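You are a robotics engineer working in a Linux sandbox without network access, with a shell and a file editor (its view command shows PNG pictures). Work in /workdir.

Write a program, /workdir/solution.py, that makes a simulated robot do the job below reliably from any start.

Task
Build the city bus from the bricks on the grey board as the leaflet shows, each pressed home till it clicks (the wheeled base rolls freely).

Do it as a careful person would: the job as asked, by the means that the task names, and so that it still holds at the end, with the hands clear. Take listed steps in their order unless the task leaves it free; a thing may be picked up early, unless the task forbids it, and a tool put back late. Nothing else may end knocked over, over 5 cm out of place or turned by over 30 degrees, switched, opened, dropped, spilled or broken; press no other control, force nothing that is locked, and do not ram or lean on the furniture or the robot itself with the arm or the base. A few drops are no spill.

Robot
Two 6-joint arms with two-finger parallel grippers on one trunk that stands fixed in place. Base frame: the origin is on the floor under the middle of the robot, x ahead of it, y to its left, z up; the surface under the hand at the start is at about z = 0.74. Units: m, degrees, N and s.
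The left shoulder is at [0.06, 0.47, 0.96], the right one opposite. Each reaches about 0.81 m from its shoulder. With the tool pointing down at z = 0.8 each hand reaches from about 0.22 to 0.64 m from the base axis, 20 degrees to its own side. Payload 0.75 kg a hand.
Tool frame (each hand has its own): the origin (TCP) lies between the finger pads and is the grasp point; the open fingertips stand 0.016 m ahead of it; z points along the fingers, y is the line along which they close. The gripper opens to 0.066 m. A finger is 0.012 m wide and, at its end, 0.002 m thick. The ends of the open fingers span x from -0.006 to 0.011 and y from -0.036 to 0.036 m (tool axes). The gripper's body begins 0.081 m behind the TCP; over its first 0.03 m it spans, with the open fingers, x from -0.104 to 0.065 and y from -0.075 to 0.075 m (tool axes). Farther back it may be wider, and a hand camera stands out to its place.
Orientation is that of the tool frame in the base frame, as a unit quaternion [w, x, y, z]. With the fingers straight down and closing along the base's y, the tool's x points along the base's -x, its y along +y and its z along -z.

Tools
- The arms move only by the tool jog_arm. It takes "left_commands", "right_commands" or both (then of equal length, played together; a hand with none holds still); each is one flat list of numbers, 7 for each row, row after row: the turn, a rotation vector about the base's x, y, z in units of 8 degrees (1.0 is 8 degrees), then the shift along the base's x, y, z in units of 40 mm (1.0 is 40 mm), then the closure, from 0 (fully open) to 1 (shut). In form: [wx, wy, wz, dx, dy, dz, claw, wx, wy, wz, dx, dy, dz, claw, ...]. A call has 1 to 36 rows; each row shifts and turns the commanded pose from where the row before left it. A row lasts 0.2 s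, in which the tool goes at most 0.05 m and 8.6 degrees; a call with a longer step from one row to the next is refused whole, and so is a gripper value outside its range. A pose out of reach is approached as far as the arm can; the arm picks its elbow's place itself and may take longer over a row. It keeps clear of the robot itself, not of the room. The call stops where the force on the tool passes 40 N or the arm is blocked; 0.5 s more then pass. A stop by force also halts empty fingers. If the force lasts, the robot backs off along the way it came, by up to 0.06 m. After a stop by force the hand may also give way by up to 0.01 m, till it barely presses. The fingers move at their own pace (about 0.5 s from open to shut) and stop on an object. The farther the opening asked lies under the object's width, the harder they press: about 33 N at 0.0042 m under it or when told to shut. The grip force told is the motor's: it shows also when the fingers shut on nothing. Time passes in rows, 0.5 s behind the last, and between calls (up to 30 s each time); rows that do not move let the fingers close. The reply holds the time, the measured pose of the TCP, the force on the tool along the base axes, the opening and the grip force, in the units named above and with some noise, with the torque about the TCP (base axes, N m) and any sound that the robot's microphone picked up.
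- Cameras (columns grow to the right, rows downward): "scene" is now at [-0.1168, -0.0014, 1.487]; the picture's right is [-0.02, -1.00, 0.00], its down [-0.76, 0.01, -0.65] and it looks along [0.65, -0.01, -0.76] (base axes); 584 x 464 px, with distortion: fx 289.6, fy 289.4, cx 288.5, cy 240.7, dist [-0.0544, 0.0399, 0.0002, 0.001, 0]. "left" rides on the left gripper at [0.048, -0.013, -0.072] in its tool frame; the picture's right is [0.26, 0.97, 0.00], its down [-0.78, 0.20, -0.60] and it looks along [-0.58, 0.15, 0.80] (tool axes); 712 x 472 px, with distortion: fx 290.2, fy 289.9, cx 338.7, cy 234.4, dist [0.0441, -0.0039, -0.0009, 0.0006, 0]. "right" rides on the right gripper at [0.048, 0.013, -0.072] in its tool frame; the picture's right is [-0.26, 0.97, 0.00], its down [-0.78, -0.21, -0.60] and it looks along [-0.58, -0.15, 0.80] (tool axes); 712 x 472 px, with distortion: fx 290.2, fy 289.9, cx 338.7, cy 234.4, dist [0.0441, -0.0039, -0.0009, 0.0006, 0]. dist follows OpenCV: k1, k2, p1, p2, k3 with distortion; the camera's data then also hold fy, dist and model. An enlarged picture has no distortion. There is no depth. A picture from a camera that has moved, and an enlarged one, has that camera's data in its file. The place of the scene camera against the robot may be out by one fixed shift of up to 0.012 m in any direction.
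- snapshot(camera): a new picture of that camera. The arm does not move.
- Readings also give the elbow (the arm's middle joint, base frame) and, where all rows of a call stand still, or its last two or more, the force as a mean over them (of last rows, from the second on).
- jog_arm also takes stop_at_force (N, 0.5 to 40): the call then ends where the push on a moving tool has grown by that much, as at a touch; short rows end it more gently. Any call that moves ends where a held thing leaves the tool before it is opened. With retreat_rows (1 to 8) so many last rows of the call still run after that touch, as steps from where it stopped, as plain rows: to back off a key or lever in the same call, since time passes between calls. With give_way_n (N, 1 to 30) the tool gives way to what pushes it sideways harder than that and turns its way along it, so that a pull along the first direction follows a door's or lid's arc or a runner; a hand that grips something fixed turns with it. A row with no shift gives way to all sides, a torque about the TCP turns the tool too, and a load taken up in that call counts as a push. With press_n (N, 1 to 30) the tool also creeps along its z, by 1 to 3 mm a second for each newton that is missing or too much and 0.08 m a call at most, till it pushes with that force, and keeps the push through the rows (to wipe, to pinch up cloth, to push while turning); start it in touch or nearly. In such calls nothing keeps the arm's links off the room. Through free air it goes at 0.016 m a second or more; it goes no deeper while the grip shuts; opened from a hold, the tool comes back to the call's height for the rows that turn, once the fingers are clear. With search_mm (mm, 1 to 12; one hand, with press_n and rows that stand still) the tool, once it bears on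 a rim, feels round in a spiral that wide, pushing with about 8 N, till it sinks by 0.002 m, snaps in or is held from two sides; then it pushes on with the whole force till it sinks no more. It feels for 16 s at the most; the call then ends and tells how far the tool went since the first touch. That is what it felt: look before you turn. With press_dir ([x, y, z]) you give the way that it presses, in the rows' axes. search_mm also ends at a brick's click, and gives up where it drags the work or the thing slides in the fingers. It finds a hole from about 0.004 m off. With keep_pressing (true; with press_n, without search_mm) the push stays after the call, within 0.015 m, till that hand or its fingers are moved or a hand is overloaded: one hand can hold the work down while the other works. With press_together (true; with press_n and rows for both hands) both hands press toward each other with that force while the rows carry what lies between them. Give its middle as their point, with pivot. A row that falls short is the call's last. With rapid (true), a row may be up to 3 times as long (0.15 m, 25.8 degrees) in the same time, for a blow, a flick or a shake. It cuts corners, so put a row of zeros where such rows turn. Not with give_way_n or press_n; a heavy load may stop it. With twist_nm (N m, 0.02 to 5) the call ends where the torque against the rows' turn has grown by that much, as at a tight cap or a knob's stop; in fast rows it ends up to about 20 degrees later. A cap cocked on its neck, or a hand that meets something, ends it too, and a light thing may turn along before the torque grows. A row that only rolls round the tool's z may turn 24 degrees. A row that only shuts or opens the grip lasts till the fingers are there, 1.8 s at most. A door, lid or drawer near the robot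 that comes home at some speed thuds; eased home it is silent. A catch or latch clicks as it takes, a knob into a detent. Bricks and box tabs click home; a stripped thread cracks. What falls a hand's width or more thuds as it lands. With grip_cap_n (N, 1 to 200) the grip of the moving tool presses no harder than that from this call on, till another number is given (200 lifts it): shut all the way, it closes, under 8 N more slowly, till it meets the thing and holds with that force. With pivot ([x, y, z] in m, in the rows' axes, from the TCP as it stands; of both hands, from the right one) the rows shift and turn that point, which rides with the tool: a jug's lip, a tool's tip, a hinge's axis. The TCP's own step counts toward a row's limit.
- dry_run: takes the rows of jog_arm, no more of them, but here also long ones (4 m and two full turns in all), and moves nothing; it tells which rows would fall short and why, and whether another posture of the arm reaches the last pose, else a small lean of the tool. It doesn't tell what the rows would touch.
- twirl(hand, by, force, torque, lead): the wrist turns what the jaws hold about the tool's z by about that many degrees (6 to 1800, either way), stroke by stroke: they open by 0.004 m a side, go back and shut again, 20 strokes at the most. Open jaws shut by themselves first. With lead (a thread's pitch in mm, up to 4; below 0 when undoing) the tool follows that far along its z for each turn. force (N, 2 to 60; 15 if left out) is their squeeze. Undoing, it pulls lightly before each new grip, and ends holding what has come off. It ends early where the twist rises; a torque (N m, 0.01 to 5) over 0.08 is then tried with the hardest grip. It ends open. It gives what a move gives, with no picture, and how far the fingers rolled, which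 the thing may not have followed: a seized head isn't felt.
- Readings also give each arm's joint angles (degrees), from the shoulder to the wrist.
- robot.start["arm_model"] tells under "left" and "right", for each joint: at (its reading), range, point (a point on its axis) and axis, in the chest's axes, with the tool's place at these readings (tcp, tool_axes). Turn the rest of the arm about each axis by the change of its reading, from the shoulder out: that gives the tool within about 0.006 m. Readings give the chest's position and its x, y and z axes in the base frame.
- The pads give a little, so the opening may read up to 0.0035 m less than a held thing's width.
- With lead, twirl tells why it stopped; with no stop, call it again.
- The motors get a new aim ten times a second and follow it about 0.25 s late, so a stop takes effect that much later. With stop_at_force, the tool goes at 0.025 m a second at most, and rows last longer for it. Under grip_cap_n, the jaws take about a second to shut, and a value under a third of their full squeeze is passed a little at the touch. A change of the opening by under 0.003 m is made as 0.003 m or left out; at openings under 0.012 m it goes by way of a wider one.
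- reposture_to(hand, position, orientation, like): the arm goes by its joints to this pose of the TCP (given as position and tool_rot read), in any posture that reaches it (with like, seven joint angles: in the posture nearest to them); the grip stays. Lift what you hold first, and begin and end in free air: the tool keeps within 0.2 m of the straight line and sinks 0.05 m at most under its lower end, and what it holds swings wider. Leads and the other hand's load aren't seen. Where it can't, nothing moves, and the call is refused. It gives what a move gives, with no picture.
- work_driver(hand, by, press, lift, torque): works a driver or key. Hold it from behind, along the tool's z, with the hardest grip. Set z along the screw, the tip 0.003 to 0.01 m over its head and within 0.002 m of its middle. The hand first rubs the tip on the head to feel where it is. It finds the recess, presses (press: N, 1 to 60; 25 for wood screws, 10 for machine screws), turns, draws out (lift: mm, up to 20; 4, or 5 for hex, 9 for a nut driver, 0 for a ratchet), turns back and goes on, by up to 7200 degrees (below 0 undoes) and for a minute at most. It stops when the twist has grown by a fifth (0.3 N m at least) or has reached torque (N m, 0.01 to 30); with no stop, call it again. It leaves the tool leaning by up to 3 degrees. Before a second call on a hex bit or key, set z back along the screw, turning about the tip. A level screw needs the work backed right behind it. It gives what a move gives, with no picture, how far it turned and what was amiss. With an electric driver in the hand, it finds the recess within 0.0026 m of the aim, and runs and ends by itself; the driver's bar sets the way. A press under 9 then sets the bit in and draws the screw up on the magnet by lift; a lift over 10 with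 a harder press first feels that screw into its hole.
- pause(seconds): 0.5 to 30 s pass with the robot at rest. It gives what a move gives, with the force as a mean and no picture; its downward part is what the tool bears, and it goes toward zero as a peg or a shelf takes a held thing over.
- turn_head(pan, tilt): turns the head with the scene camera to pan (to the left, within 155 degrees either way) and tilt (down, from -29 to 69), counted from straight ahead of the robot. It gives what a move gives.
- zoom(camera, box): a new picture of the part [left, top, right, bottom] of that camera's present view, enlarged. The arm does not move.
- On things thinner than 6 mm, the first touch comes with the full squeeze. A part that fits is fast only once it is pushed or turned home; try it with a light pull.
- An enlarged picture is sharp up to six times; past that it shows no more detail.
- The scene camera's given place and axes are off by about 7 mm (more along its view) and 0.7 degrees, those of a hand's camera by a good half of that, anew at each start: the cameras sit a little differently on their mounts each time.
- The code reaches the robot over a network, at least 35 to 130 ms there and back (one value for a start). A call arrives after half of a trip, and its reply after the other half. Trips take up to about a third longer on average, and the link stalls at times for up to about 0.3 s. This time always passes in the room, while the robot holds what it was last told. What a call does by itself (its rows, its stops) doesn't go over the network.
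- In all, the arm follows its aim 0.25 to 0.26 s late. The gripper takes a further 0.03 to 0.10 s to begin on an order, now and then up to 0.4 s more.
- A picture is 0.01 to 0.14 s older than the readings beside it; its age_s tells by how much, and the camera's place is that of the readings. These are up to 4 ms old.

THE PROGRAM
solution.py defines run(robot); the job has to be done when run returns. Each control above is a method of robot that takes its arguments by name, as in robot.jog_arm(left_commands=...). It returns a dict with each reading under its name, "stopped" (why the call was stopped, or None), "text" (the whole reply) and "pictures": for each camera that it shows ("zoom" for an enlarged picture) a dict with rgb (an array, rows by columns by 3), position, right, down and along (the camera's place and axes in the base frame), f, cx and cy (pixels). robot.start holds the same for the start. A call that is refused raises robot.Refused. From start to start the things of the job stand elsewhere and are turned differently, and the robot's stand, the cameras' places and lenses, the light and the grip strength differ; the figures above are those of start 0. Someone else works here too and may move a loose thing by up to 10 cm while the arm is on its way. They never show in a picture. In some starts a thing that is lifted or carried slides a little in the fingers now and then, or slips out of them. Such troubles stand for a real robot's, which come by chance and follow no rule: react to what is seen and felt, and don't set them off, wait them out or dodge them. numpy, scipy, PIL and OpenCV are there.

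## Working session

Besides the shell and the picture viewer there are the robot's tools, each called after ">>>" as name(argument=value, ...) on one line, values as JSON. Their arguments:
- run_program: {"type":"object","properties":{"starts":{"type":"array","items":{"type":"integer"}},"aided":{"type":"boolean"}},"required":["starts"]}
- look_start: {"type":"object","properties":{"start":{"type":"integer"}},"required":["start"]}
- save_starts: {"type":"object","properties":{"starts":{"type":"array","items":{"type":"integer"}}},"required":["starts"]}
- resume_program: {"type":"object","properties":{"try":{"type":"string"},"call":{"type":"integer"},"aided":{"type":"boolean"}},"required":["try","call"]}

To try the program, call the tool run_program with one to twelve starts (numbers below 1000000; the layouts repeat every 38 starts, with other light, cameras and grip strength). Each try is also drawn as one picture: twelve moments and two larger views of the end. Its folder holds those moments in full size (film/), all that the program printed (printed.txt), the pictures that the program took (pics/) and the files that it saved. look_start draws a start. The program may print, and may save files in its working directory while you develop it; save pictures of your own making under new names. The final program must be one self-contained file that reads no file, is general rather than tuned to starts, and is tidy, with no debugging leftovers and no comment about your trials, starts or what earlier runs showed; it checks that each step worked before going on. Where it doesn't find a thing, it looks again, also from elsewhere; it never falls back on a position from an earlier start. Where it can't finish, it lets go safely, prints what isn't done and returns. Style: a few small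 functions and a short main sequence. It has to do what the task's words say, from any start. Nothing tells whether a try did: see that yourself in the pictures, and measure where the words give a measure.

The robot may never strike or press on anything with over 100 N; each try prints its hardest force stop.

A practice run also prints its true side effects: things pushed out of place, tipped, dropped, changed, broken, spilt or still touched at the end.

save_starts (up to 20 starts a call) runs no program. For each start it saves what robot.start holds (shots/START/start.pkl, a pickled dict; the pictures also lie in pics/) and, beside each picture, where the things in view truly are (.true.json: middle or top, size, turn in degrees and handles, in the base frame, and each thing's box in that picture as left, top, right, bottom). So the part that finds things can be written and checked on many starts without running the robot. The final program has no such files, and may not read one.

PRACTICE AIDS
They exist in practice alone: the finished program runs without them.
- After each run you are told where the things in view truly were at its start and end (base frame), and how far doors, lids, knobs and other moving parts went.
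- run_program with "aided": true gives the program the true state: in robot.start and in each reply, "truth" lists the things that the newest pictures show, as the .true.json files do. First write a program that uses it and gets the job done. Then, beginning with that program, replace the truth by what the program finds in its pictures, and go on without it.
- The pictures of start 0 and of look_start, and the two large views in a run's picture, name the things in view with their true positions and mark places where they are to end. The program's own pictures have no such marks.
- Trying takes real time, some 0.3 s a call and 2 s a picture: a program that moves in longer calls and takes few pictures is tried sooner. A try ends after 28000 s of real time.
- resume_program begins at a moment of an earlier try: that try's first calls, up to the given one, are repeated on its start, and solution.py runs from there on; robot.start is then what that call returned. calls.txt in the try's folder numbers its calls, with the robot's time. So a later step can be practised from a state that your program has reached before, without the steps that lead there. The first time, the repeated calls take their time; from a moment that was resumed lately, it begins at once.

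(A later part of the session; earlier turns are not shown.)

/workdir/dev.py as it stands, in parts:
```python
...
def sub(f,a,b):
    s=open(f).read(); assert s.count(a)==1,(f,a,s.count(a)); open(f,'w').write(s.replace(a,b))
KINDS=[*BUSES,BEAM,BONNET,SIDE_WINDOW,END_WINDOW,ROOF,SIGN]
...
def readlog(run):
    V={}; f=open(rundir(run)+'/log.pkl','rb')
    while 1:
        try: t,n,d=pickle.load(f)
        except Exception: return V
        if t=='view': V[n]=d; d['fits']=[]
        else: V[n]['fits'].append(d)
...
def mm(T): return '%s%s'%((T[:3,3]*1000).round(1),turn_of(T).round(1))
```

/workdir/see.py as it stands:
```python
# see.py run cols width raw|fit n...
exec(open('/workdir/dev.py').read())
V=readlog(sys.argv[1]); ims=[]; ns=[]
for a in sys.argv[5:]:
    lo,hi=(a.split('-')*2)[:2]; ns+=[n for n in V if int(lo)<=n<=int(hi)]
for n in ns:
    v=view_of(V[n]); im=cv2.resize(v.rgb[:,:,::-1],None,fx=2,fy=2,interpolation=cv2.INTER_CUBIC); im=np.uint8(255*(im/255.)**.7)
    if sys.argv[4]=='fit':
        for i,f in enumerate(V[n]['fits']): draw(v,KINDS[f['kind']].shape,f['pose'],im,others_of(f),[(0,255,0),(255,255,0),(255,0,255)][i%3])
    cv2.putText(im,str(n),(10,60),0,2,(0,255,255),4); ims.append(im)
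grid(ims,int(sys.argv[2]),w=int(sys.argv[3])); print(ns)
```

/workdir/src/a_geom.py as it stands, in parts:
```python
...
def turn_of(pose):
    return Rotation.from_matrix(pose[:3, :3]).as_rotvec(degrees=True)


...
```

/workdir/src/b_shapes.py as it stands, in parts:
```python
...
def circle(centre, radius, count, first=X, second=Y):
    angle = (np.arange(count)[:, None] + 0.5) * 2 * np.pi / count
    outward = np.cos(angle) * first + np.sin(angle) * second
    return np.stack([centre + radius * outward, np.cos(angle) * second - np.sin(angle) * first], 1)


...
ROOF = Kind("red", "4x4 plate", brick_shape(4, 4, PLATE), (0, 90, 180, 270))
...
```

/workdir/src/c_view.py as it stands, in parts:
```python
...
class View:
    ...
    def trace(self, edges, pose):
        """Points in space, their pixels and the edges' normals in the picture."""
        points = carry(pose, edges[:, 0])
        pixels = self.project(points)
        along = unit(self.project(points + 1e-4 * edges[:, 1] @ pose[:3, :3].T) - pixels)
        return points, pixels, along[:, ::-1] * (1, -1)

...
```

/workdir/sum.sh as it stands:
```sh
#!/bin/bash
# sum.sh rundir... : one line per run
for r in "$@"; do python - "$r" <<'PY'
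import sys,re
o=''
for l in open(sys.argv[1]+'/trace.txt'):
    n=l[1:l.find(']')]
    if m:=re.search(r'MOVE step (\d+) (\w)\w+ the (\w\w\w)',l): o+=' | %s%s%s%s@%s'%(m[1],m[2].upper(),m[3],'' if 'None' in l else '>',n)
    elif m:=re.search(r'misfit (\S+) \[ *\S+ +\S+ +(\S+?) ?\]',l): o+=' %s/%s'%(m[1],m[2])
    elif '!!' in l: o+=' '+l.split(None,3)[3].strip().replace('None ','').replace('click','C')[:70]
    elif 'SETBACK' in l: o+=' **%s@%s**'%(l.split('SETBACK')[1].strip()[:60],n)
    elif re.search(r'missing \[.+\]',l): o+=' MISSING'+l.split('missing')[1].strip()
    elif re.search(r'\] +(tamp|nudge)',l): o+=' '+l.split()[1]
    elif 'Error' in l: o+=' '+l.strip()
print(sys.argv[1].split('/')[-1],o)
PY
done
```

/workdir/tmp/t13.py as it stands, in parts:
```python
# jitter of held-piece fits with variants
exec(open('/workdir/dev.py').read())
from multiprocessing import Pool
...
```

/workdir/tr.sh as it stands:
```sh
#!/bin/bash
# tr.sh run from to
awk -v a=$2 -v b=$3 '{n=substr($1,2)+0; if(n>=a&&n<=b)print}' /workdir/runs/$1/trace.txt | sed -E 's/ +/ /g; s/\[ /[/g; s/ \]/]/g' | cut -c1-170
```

```bash
cd /workdir; ./sum.sh runs/015_*
```

```text
015_start10  | 0Rred>@21 | 0Ryel>@51 | 0Rbla>@77 | 0Rblu@103 0.2/3.4 C | 1Lblu>@136 | 1Rblu@167 0.1/3.6 C | 2Rred@204 0.8/3.9 C | 3Ryel@236 0.6/1.2 C | 4Lyel>@264 | 4Ryel@294 0.3/3.2 C | 5Lwhi>@323 | 5Rwhi@350 0.4/2.3 C | 6Lwhi>@379 | 6Rwhi@410 0.9/4.7 1.1/2.1 C | 7Rred@444 stopped in row 22 (right hand): the held thing left the tool; the comm **the right arm was stopped: stopped in row 22 (right hand): t@454** MISSING['the red 4x4 plate'] clicks 7 steps 7 | 7Lred>@465 MISSING['the red 4x4 plate'] clicks 7 steps 7 | 7Rred@494 **the right hand came down on something@511** MISSING['the red 4x4 plate'] clicks 7 steps 7 |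 7Rred@530 **the right hand came down on something@544** MISSING['the red 4x4 plate'] clicks 7 steps 7 | 7Rred@560 **the right hand came down on something@573** MISSING['the red 4x4 plate'] clicks 7 steps 7 | 7Rred@592 stopped in row 10 (right hand): the held thing left the tool; the comm **the right arm was stopped: stopped in row 10 (right hand): t@602**
015_start12  | 0Rbla>@21 | 0Rblu@93 1.5/4.4 0.7/3.1 C | 1Lblu>@135 | 1Rblu>@163 | 1Rblu@196 0.5/4. C | 2Rred@229 0.8/3.8 C | 3Ryel@262 0.3/2.2 C | 4Lyel>@290 | 4Ryel@322 **the yellow window sits askew in the fingers@335** | 4Ryel@354 0.4/1.8 C | 5Lwhi>@382 | 5Rwhi@414 0.9/4.5 1.1/4.4 1.0/2.7 tamp C | 6Lwhi>@473 | 6Rwhi@499 C 0.4/0.1 | 7Rred@530 stopped in row 5 (right hand): the held thing left the tool; the comma **the right arm was stopped: stopped in row 5 (right hand): th@545** MISSING['the red 4x4 plate'] clicks 7 steps 7 | 7Lred>@557 MISSING['the red 4x4 plate'] clicks 7 steps 7 | 7Rred@583 **the right hand came down on something@603** stopped in row 17 (right hand): the held thing left the tool; the comm **the right arm was stopped: stopped in row 17 (right hand): t@604** MISSING['the red 4x4 plate'] clicks 7 steps 7 | 7Rbla>@616 **the black wheeled base is not where it was@620** MISSING['the red 4x4 plate'] clicks 7 steps 7 | 7Rbla>@627 **the black wheeled base is not where it was@631**
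015_start18  | 0Rred>@21 | 0Rbla>@51 | 0Rblu@81 1.7/4.2 0.9/3.1 C | 1Lblu>@119 | 1Rblu@152 2.8/5. 0.3/3.9 C | 2Rred>@193 | 2Rred@223 0.8/3.8 C | 3Ryel@254 0.9/4.7 1.2/4.6 0.8/2.7 **the black wheeled base is not where it was@286** tamp tamp stopped in row 2 (right hand): the force on the tool passed its limit  **the right arm was stopped: stopped in row 2 (right hand): th@333** tamp tamp tamp tamp stopped in row 2 (right hand): the force on the tool passed its limit  **the right arm was stopped: stopped in row 2 (right hand): th@398** tamp stopped in row 2 (right hand): the force on the tool passed its limit  **the right arm was stopped: stopped in row 2 (right hand): th@420** tamp | 4Lyel>@433 | 4Ryel@462 **the fingers do not get round the yellow window@502** | 4Ryel@511 1.2/2.5 0.3/1.1 0.2/-1.1 tamp tamp tamp tamp tamp tamp C tamp C | 5Lwhi>@640 | 5Rwhi@673 0.5/0.5 C | 6Lwhi>@703 | 6Rwhi@729 1.1/3.8 0.8/4. 0.9/3.3 0.6/12.3 0.5/0.2 C | 7Rred@780 1.0/4.7 0.4/3.3 0.3/0.7 C | 8Lred>@830 | 8Rred@857 0.2/2.7 0.2/1.2 tamp C | 9Lyel>@915 | 9Ryel@947 0.9/4.1 1.5/3.9 1.4/11.5 0.3/1.7 C
015_start19  | 0Rbla>@21 | 0Rblu@53 0.9/3.1 C | 1Lblu>@85 | 1Rblu@116 0.1/3.4 C | 2Rred@149 1.6/4.3 1.5/4.3 0.6/3.3 C | 3Ryel@194 0.9/4. 0.9/4. 1.1/9. 0.6/1.3 C | 4Lyel>@235 | 4Ryel@263 0.2/1.1 C | 5Lwhi>@291 | 5Rwhi@317 0.5/4.1 0.5/3.8 1.1/13.8 0.3/0.2 C | 6Lwhi>@358 | 6Rwhi@389 0.6/1.8 C | 7Rred@420 0.2/2.9 C | 8Lred>@455 | 8Rred@481 stopped in row 8 (right hand): the held thing left the tool; the comma **the right arm was stopped: stopped in row 8 (right hand): th@492** MISSING['the red 4x4 plate'] clicks 8 steps 8 **zoom was refused: 475.0 is not a number from 0 to 472@505** MISSING['the red 4x4 plate'] clicks 8 steps 8 **zoom was refused: 475.0 is not a number from 0 to 472@514** MISSING['the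 red 4x4 plate'] clicks 8 steps 8 **zoom was refused: 475.0 is not a number from 0 to 472@523** MISSING['the red 4x4 plate'] clicks 8 steps 8 **zoom was refused: 475.0 is not a number from 0 to 472@532**
015_start6  | 0Rred>@21 | 0Rred>@50 | 0Rbla>@79 | 0Rblu@141 1.0/3.1 0.8/0.3 tamp C | 1Lblu>@202 | 1Rblu@232 0.8/5.3 0.3/3.9 C | 2Rred@270 0.6/3.7 C | 3Ryel>@305 | 3Ryel@337 0.8/3.1 C | 4Lyel>@367 | 4Ryel@395 0.2/2.7 C | 5Lwhi>@423 | 5Rwhi@453 0.7/0.7 C | 6Lwhi>@482 | 6Rwhi@510 0.7/0.4 C | 7Rred@538 0.1/4.1 stopped in row 2 (right hand): the force on the tool passed its limit  **the right arm was stopped: stopped in row 2 (right hand): th@560** | 8Lred>@571 | 8Rred@603 0.2/2.7 C | 9Lyel>@641 | 9Ryel@670 0.3/0.4 C
015_start8  | 0Rbla>@21 | 0Rblu@50 0.2/2.9 C | 1Lblu>@86 **the fingers do not get round the blue 1x8 brick@120** | 1Lblu>@128 | 1Rblu@158 0.3/3.2 C | 2Rred@189 0.2/3.3 C | 3Ryel@221 0.1/2.8 C | 4Lyel>@253 | 4Ryel@279 0.0/2.7 C | 5Lwhi>@310 | 5Rwhi@339 1.1/4.2 1.1/4.2 0.7/12.8 0.3/2.5 C | 6Lwhi>@382 | 6Rwhi@410 0.3/1.2 C | 7Rred@442 0.1/2.9 C | 8Lred>@477 | 8Rred@503 1.0/3.9 C | 9Lyel>@544 | 9Ryel@570 0.3/2. C
```

```bash
cd /workdir && cat > t.sh <<'E'
#!/bin/bash
./tr.sh $1 $2 $3 | uniq | sed -E 's/ F\[[^]]* ([-0-9.]+)\]/ Fz\1/; s/ sag .*//' | cut -c1-${4:-125}
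E
chmod +x t.sh; ./t.sh 015_start10 445 456; echo; ./t.sh 015_start12 535 546; echo; ./t.sh 015_start19 484 493; python see.py 015_start10 3 640 raw 450-453 500-511 598-602
```

```text
[445] GO [0.7 0.3 1.4] [0.3 -0.3 0.2] Fz2.3 w65.9
[446] fit red 0.72/290 [1.3 -1.2 -1.1][-2.3 1.8 -0.7]
[446] anchor [24.5 -3.3 1.2] [-0. 0.9 4.2] q [3. -62. 100. 10. 50. 57.]
[447] go [1.3 -0.6 2.1] [-0. -0.6 0.2] Fz4.7 w65.9
[448] fit red 0.79/344 [-0.5 -0.9 1.7][0.5 0.7 -0.2]
[449] GO [0.1 0.3 0.7] [-0. 0.1 -0.2] Fz5.2 w65.9
[450] fit red 0.80/344 [-0.1 -0.2 -0.1][-0.1 -0. -0.1]
[451] grip 0 Fz8.7 w62.7 32.5
[451] anchor [24.3 -1.9 -0.2] [-0.1 0.4 4.3] q [4. -50. 101. 11. 38. 58.]
[452] go [0.8 -0.3 3.1] [-0.2 -0.3 0.] Fz-8.7 w62.7
[453] fit red 0.81/342 [0.4 -0.2 0.1][-0. -0.3 0.1]
[453] attach
[454] !! jog_arm stopped in row 22 (right hand): the held thing left the tool; the commanded pose is now the measured one Non
[454] SETBACK the right arm was stopped: stopped in row 22 (right hand): the held thing left the tool; the commanded pose is 
[454] let_go
[455] push 0 [1. 0.6 1.8] Fz-2.3 w0.0
[456] grip 16 Fz-2.2 w16.0 0.2

[535] go [-0.3 -1.1 0.7] [-0. 0.1 0.1] Fz4.2 w65.5
[536] fit red 0.82/367 [0.1 0.4 0.2][0. -0. -0.]
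[537] GO [0.7 -0.6 0.4] [-0.2 -0.1 0.] Fz4.7 w65.5
[538] fit red 0.84/375 [-0.2 -0.2 -0.1][0.1 0.1 -0.]
[539] grip 0 Fz5.8 w62.8 26.9
[539] anchor [-11.5 1.8 -0.2] [-1. 0.2 4.2] q [6. -54. 108. 2. 35. 114.]
[540] go [2. -0.9 4.6] [-0.2 -0.9 -0.1] Fz-8.3 w62.8
[541] fit red 0.86/380 [0. -0.6 -0.1][-0. -0.3 0.]
[541] attach
[543] GO [-0.7 0.5 -3.4] [0.2 0.3 -0.3] Fz-0.9 w62.8
[544] fit red 0.84/366 [0. -0.1 0.1][0.1 0. -0.1]
[544] fit black 0.70/237 [3.8 -0.3 0.4][-0.1 -1.6 0.8]
[544] anchor [-12.3 1.3 -0.1] [-1.6 0.4 3.4] q [8. -42. 54. 1. 78. -77.]
[545] !! jog_arm stopped in row 5 (right hand): the held thing left the tool; the commanded pose is now the measured one None
[545] SETBACK the right arm was stopped: stopped in row 5 (right hand): the held thing left the tool; the commanded pose is n
[545] let_go
[546] push 0 [0.4 -0.1 0.5] Fz-4.9 w0.0

[484] go [-0.4 0.8 -1.4] [0. 0.2 -0.1] Fz3.4 w66.0
[485] fit red 0.77/328 [-0.7 0.5 0.3][-0.1 0. 0.3]
[486] GO [-0. -0.8 0.4] [-0. -0.1 0.1] Fz3.4 w66.0
[487] fit red 0.76/317 [0.1 0.1 0.2][0.1 0.1 0.1]
[488] grip 0 Fz5. w62.7 31.8
[488] anchor [-10.9 12.9 1.1] [1.9 -0.4 -2.8] q [60. -25. 49. -3. 66. -28.]
[489] go [0.9 0.2 -1.] [0. -0.3 -0.] Fz-7.3 w62.7
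[490] fit red 0.76/307 [0.8 -0.1 -0.][0. 0. 0.]
[490] attach
[492] !! jog_arm stopped in row 8 (right hand): the held thing left the tool; the commanded pose is now the measured one None
[492] SETBACK the right arm was stopped: stopped in row 8 (right hand): the held thing left the tool; the commanded pose is n
[492] let_go
[493] push 0 [1. 0.1 1.5] Fz-4.2 w0.0
[450, 453, 500, 502, 505, 508, 510, 598, 601]
```

View /workdir/tmp/a.png

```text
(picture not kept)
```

```bash
cd /workdir && cat > tmp/t16.py <<'E'
exec(open('/workdir/dev.py').read())
import re
for run in sys.argv[1:]:
    V=readlog(run); T={}
    for l in open(f'runs/{run}/calls.txt'):
        m=re.match(r'\s*(\d+)\D+([\d.]+)',l)
        if m: T[int(m[1])]=float(m[2])
    H=[(n,l['fits'][0],inv(l['camera'])@l['fits'][0]['pose']) for n,l in V.items() if l['fits'][0]['reach']==0.008]
    o=[]
    for n,f,P in H:
        d=inv(f['start'])@f['pose']
        if norm(d[:3,3])>0.0022 or norm(turn_of(d))>3.5: o.append('%d %s %s'%(n,KINDS[f['kind']].colour[:3],mm(d)))
    print(run,re.sub(' +',' ','; '.join(o)))
    print('    plate dz:',' '.join('%d(%.0fs):%.1f'%(n,T.get(n,0),(inv(f['start'])@f['pose'])[2,3]*1000) for n,f,P in H if KINDS[f['kind']] is ROOF))
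E
python tmp/t16.py 015_start{10,12,19,6,8,18} | cut -c1-900; sed -n '452,456p' runs/015_start10/calls.txt | cut -c1-200
```

```text
015_start10 
    plate dz: 453(816s):0.1 476(865s):-0.0 479(872s):-0.1 505(916s):0.2 508(926s):-0.3 510(929s):0.0 515(944s):0.3 541(998s):0.0 543(1003s):-0.1 547(1014s):0.7 569(1062s):-0.0 572(1071s):-0.2 577(1087s):0.5 601(1134s):-0.0
015_start12 146 blu [ 0.5 -0.3 -2.2][ 0.4 -1.7 0.1]; 335 yel [ -1. 1.6 -13.6][ 1.7 0.8 -0.8]; 425 whi [ 0.5 -0.7 -3.4][-1. -0.8 -0.3]; 440 whi [-2.4 0.6 0.5][0.9 4. 0. ]; 514 whi [ 0.3 0.5 -5.3][ 0.6 -0.8 -0.2]
    plate dz: 541(963s):-0.1 544(974s):0.1 566(1025s):0.1 569(1034s):0.0 596(1078s):-0.0 598(1083s):0.0 600(1087s):-0.0 602(1090s):0.0
015_start19 328 whi [-0. 0.5 -3.6][ 0.8 -0.2 0.1]
    plate dz: 431(790s):-0.0 433(795s):-0.1 435(799s):0.0 437(802s):0.0 440(807s):0.1 464(845s):0.0 467(850s):0.0 490(890s):-0.0
015_start6 652 yel [-0. -2.4 -0.1][-0.1 -0.3 0. ]
    plate dz: 32(109s):0.0 36(122s):-0.2 547(953s):0.0 549(960s):0.1 551(963s):0.1 554(968s):0.1 584(1012s):-0.1 587(1019s):-0.0 616(1066s):-0.0 618(1071s):-0.1 620(1075s):0.0 622(1079s):0.0 625(1084s):-0.0
015_start8 
    plate dz: 453(812s):0.1 456(824s):0.2 458(827s):0.0 460(830s):-0.0 463(835s):0.1 486(872s):0.0 489(879s):0.0 518(925s):-0.1 521(934s):-0.0 523(938s):0.1 525(942s):-0.0 528(946s):0.1
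015_start18 282 yel [ 0.2 -9.3 9.9][-15.8 -0.1 0.3]
    plate dz: 34(116s):-0.1 37(126s):-0.1 797(1354s):-0.3 799(1362s):0.1 801(1366s):0.1 803(1370s):-0.0 806(1375s):0.3 809(1380s):-0.1 812(1385s):0.2 819(1393s):1.0 839(1429s):-0.0 842(1435s):0.1 866(1475s):0.0 868(1482s):-0.1 870(1485s):0.0 873(1490s):0.1 880(1498s):2.0
452 815.5 s jog_arm
453 815.6 s zoom
454 821.4 s jog_arm
455 822.5 s jog_arm
456 823.9 s jog_arm
```

```bash
cd /workdir
./t.sh 015_start18 275 287 110; echo; ./t.sh 015_start8 87 101 90; echo; ./t.sh 015_start18 463 480 90 | grep -v "fit"; echo; ./t.sh 015_start12 22 75 90 | grep -E "GO|grip"; python see.py 015_start18 3 640 fit 280-286 302-306 464-466
```

```text
[275] fit yellow 0.75/145 [-0. 0. -0.][0. 0. 0.]
[275] fit black 0.68/233 [-0.4 0.2 -0.][-0.1 -0.1 0.1]
[276] GO [0.4 -0.6 3.8] [-0. -0.3 -0.1] Fz10.8 w14.6
[277] push 6 [0.1 0.2 -0.1] Fz13. w14.6
[278] fit yellow 0.79/155 [-0.3 -0. 0.1][-0.1 0.5 -0.]
[278] fit black 0.68/282 [0.3 0.1 0.1][0.2 0.3 -0.1]
[278] misfit 1.2 [0.5 -1.1 4.6] [-0.6 0.2 -0.1] hold [0.1 -0.1 27.8][-1.1 -1.3 0.5]
[278] press
[279] push 12 [-0.5 0.1 -0.2] Fz15.7 w14.6
[280] push 17 [-1. 0.1 -1.] Fz18.6 w14.6
[281] push 22 [-6.9 -0.1 -11.] Fz16.8 w13.1
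[282] fit yellow 0.83/146 [0.2 -9.3 9.9][-15.8 -0.1 0.3]
[282] fit black 0.67/271 [-2.3 -0.5 -0.4][-0.5 0.2 -0.2]
[282] misfit 0.8 [0.5 -0. 2.7] [-14.3 0.2 0.2] hold [-0. 4. 19.7][14.6 -1.3 -0.1]
[282] let_go
[283] push 0 [-0.2 0.1 0.3] Fz-2.5 w13.1
[284] grip 30 Fz0.5 w30.1 0.1
[285] go [-0.3 -0.3 -0.6] [0.1 0.3 0.] Fz-7. w30.1
[286] fit black 0.48/240 [-0.5 1.4 0.7][1.2 -0. 0.1]
[286] SETBACK the black wheeled base is not where it was
[286] withdraw
[287] GO [-0.6 -0.2 3.7] [0. -0.6 -0.1] Fz0.3 w30.1

[87] GO [-4.1 0.8 -11.7] [0.1 1.5 0.3] Fz-0.3 w29.9
[88] fit blue 0.74/184 [13.7 -9.5 -1.7][0.6 0.4 1.3]
[88] anchor [-7.5 -15.6 1.6] [0.3 0. -1.3] q [-46. -29. 41. 0. 79. 33.]
[89] go [-1.6 1.3 -9.7] [-0. 0.9 0.5] Fz3.5 w29.9
[90] fit blue 0.77/206 [-0.3 -1.2 1.3][0.9 0. 0.3]
[91] go [-2.6 -0.1 -6.9] [0.1 0.8 -0.] Fz2.6 w29.9
[92] fit blue 0.77/202 [0.1 0.6 -0.5][0. -0. -0.1]
[93] go [-3.3 0.5 -8.1] [0.1 0.9 -0.2] Fz-2.1 w29.9
[94] fit blue 0.81/203 [0. -0.2 0.][-0.2 -0.1 -0.]
[95] go [-1.6 0.2 -5.9] [-0.1 0.5 0.] Fz-4.4 w29.9
[96] fit blue 0.74/195 [-0.1 0.1 -0.1][0.1 -0. 0.]
[97] GO [3.8 -0.2 10.7] [-0.2 -0.8 0.] Fz3.8 w29.9
[98] fit blue 0.79/190 [-0.1 0.1 0.2][0.3 0.1 -0.]
[99] go [-0.2 1. -0.6] [0.1 0.1 -0.1] Fz-1.1 w29.9
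[100] fit blue 0.80/182 [0.4 0. -0.][-0.5 -0.2 -0.]
[101] GO [3.9 -0.4 11.8] [-0.3 -1. -0.1] Fz4. w29.9

[463] GO [-4.8 0.2 -10.8] [-0.2 1.9 -0.] Fz-0.5 w30.0
[464] anchor [5.8 0.1 -1.5] [-0.6 1.8 2.] q [50. -32. 42. 0. 79. -9.]
[465] go [-5.7 -0.6 -13.7] [-0.4 1.4 0.1] Fz3.1 w30.0
[467] go [-2.3 -0.2 -3.9] [-0. 0.4 -0.2] Fz1.7 w30.0
[469] go [0.1 -0.3 -0.3] [-0.3 0. -0.] Fz2.2 w30.0
[471] GO [2. -0. 4.] [0.2 -0.3 -0.3] Fz3.8 w30.0
[473] go [1.7 0.1 1.6] [-0.1 0.1 0.1] Fz4.1 w30.0
[475] go [-0.7 -0.2 -3.5] [0.1 0.1 -0.3] Fz1.5 w30.0
[477] go [-1.1 -0.2 -2.4] [-0.1 0.2 0.] Fz1.8 w30.0
[479] go [-0. 0.6 0.5] [0.1 -0.1 0.1] Fz2.5 w30.0

[22] GO [-1.8 0.3 -10.1] [-0.1 1.2 0.2] Fz0.6 w66.1
[32] GO [0.6 -0.7 5.3] [-0. -0.6 0.] Fz3. w66.1
[42] GO [4.1 -4.3 11.1] [-0. -1.1 -0.3] Fz11. w66.1
[48] GO [3.3 -2. 11.2] [0. -1.3 0.2] Fz8.5 w66.1
[54] GO [2.9 -1.6 11.1] [-0. -0.9 0.] Fz9. w66.1
[62] GO [3. -1.5 11.3] [0.1 -1.1 -0.1] Fz9.9 w66.1
[72] GO [-0.4 0.3 1.7] [-0.1 -0.1 0.1] Fz3.8 w66.1
[74] grip 0 Fz5.9 w62.8 26.9
[282, 286, 303, 305, 464, 466]
```

View /workdir/tmp/a.png

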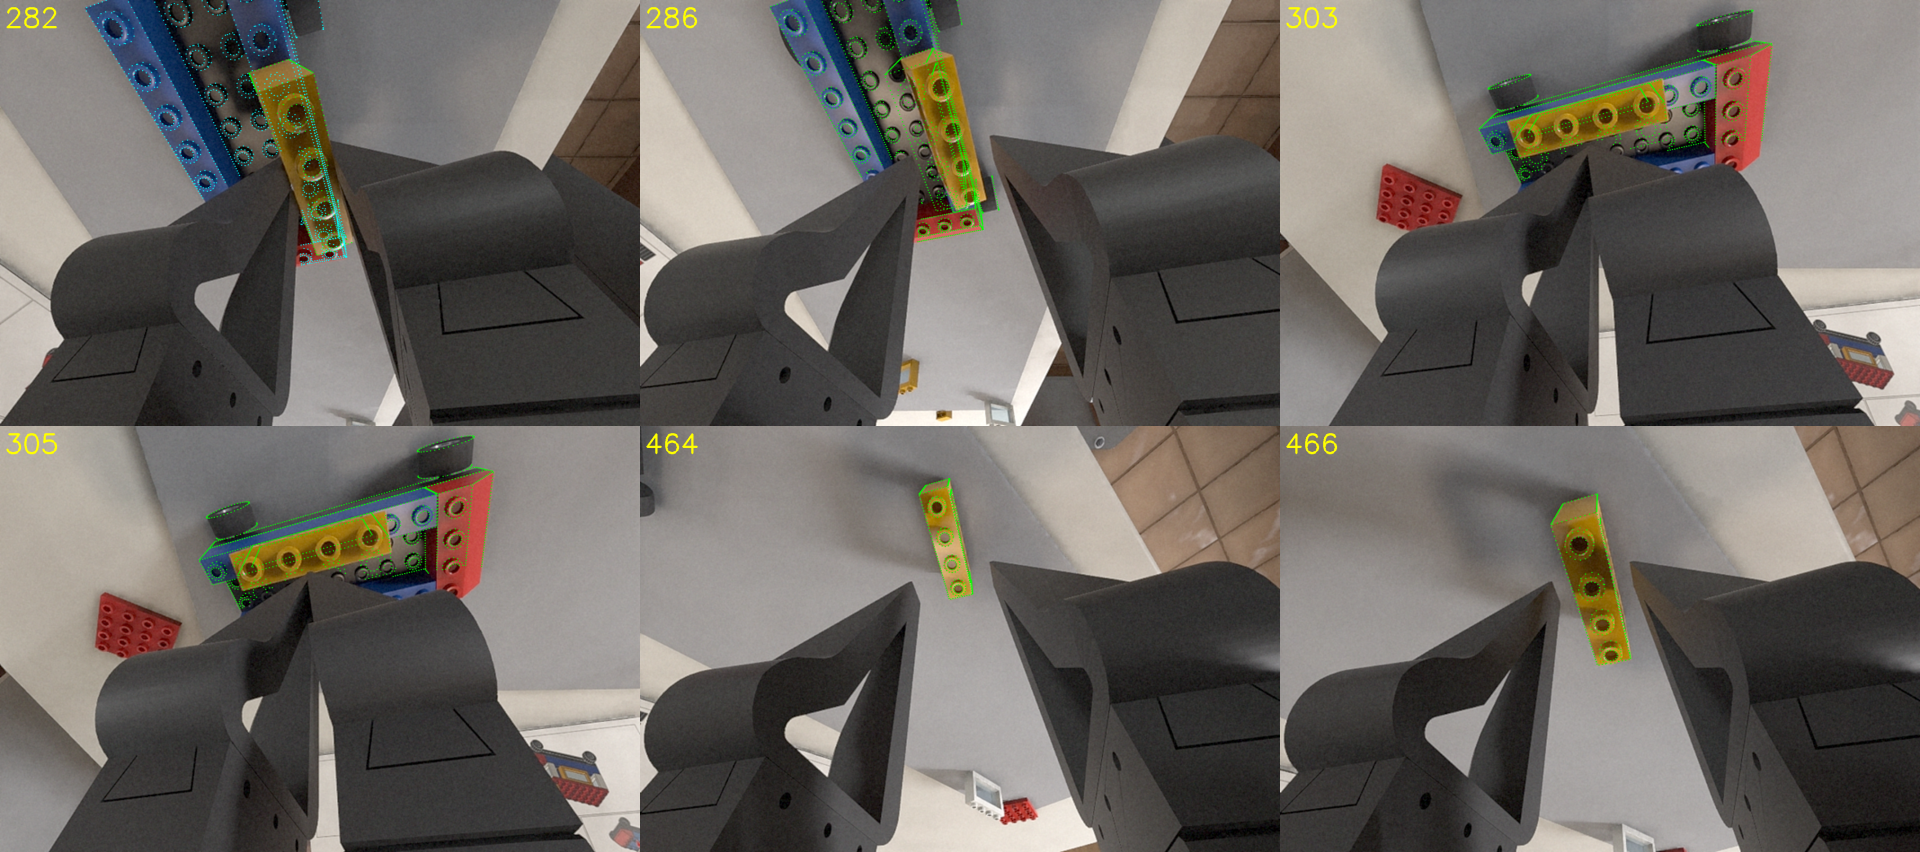

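```bash
cd /workdir && cat > tmp/t17.py <<'E'
import re,sys,numpy as np,cv2,glob
im=np.full((640,1500,3),255,np.uint8); rng=np.random.default_rng(1)
for run in sorted(glob.glob('runs/015_*')):
    R={'left':[],'right':[]}; prev=''
    for l in open(f'{run}/trace.txt'):
        if 'MOVE' in l: side=l.split()[4]
        if 'anchor' in l and 'grip 0' in prev:
            R[side].append([float(v) for v in re.findall(r'-?\d+\.?\d*(?:e[-+]?\d+)?',l.split(' q ')[1])])
        prev=l
    for side,r in R.items():
        r=np.array(r); q=np.radians(r[:,:6]); reach=.3*np.cos(q[:,1])+.3*np.cos(q[:,1]+q[:,2]); col=rng.integers(0,220,3).tolist()
        print(run[5:],side,'sag',np.median(r[:,6:12],0).round(2),'fr',np.median(r[:,12:],0).round(2),'slope',np.polyfit(reach,r[:,7]+r[:,13],1)[0].round(1))
        for k,y in enumerate((r[:,7]+r[:,13],r[:,7]-r[:,13],r[:,8])):
            for a,b in zip(reach,y): cv2.circle(im,(int(k*500+(a-.2)*1200),int(120-b*150)),4,col,-1)
for b in range(-3,1): cv2.line(im,(0,120-b*150),(1500,120-b*150),(200,200,200))
for k in range(3):
    for a in(.3,.4,.5,.6): cv2.line(im,(int(k*500+(a-.2)*1200),0),(int(k*500+(a-.2)*1200),640),(200,200,200))
cv2.imwrite('tmp/a.png',cv2.resize(im,None,fx=.7,fy=.7,interpolation=cv2.INTER_AREA))
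E
python tmp/t17.py; ./t.sh 015_start18 480 502 90 | grep -v "fit"
```

```text
015_start10 left sag [ 0.  -1.3 -0.5  0.   0.1  0. ] fr [0.13 0.92 0.38 0.17 0.32 0.14] slope -1.0
015_start10 right sag [ 0.  -1.3 -0.4  0.  -0.1  0. ] fr [0.16 0.91 0.24 0.24 0.12 0.18] slope -1.6
015_start12 left sag [ 0.  -1.2 -0.4  0.1  0.1 -0.1] fr [0.14 0.86 0.35 0.2  0.21 0.09] slope -1.6
015_start12 right sag [ 0.  -1.2 -0.3  0.  -0.1  0. ] fr [0.12 0.88 0.32 0.22 0.2  0.09] slope -0.9
015_start18 left sag [ 0.   -1.3  -0.45 -0.1   0.    0.1 ] fr [0.16 0.89 0.38 0.12 0.24 0.15] slope -0.9
015_start18 right sag [ 0.  -1.3 -0.3  0.   0.   0. ] fr [0.14 0.86 0.31 0.15 0.19 0.1 ] slope -1.3
015_start19 left sag [ 0.  -1.2 -0.4 -0.1 -0.1  0.1] fr [0.14 0.82 0.34 0.11 0.14 0.13] slope -1.2
015_start19 right sag [ 0.   -1.15 -0.3   0.   -0.1  -0.05] fr [0.14 0.8  0.32 0.22 0.22 0.09] slope -1.0
015_start6 left sag [ 0.   -1.25 -0.45  0.    0.1   0.05] fr [0.12 0.88 0.33 0.18 0.26 0.04] slope -0.9
015_start6 right sag [ 0.  -1.3 -0.3  0.  -0.1  0. ] fr [0.16 0.88 0.38 0.2  0.22 0.2 ] slope -1.5
015_start8 left sag [ 0.  -1.2 -0.4  0.  -0.1  0. ] fr [0.2  0.92 0.43 0.18 0.24 0.04] slope -1.0
015_start8 right sag [ 0.  -1.2 -0.4  0.1  0.   0. ] fr [0.13 0.84 0.35 0.12 0.24 0.1 ] slope -0.6
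[481] GO [1.9 0.8 4.8] [0.1 -0.4 -0.1] Fz3.6 w30.0
[483] go [-1.4 0.3 -2.6] [0. 0.1 -0.] Fz0.7 w30.0
[485] go [0.4 0.4 2.2] [0.2 -0.2 -0.] Fz2.1 w30.0
[487] GO [1.8 0.7 4.7] [-0. -0.4 -0.2] Fz3.6 w30.0
[489] go [0.2 1. -1.5] [-0.2 0.3 -0.] Fz0.6 w30.0
[491] GO [2.1 -0. 5.3] [0.1 -1. 0.2] Fz4.3 w30.0
[493] go [0.2 0.4 -0.3] [-0. 0. 0.2] Fz1.1 w30.0
[495] GO [0.4 0.6 4.5] [0.1 -0.5 0.] Fz2.9 w30.0
[497] go [-1.3 -0.3 -3.] [-0.2 0.2 0.1] Fz-0.3 w30.0
[499] go [1. 0.5 1.5] [0.1 -0.3 -0.1] Fz0.9 w30.0
[501] GO [1.2 -0.4 4.5] [0.2 -0.6 0.1] Fz1.2 w30.0
[502] SETBACK the fingers do not get round the yellow window
[502] withdraw
```

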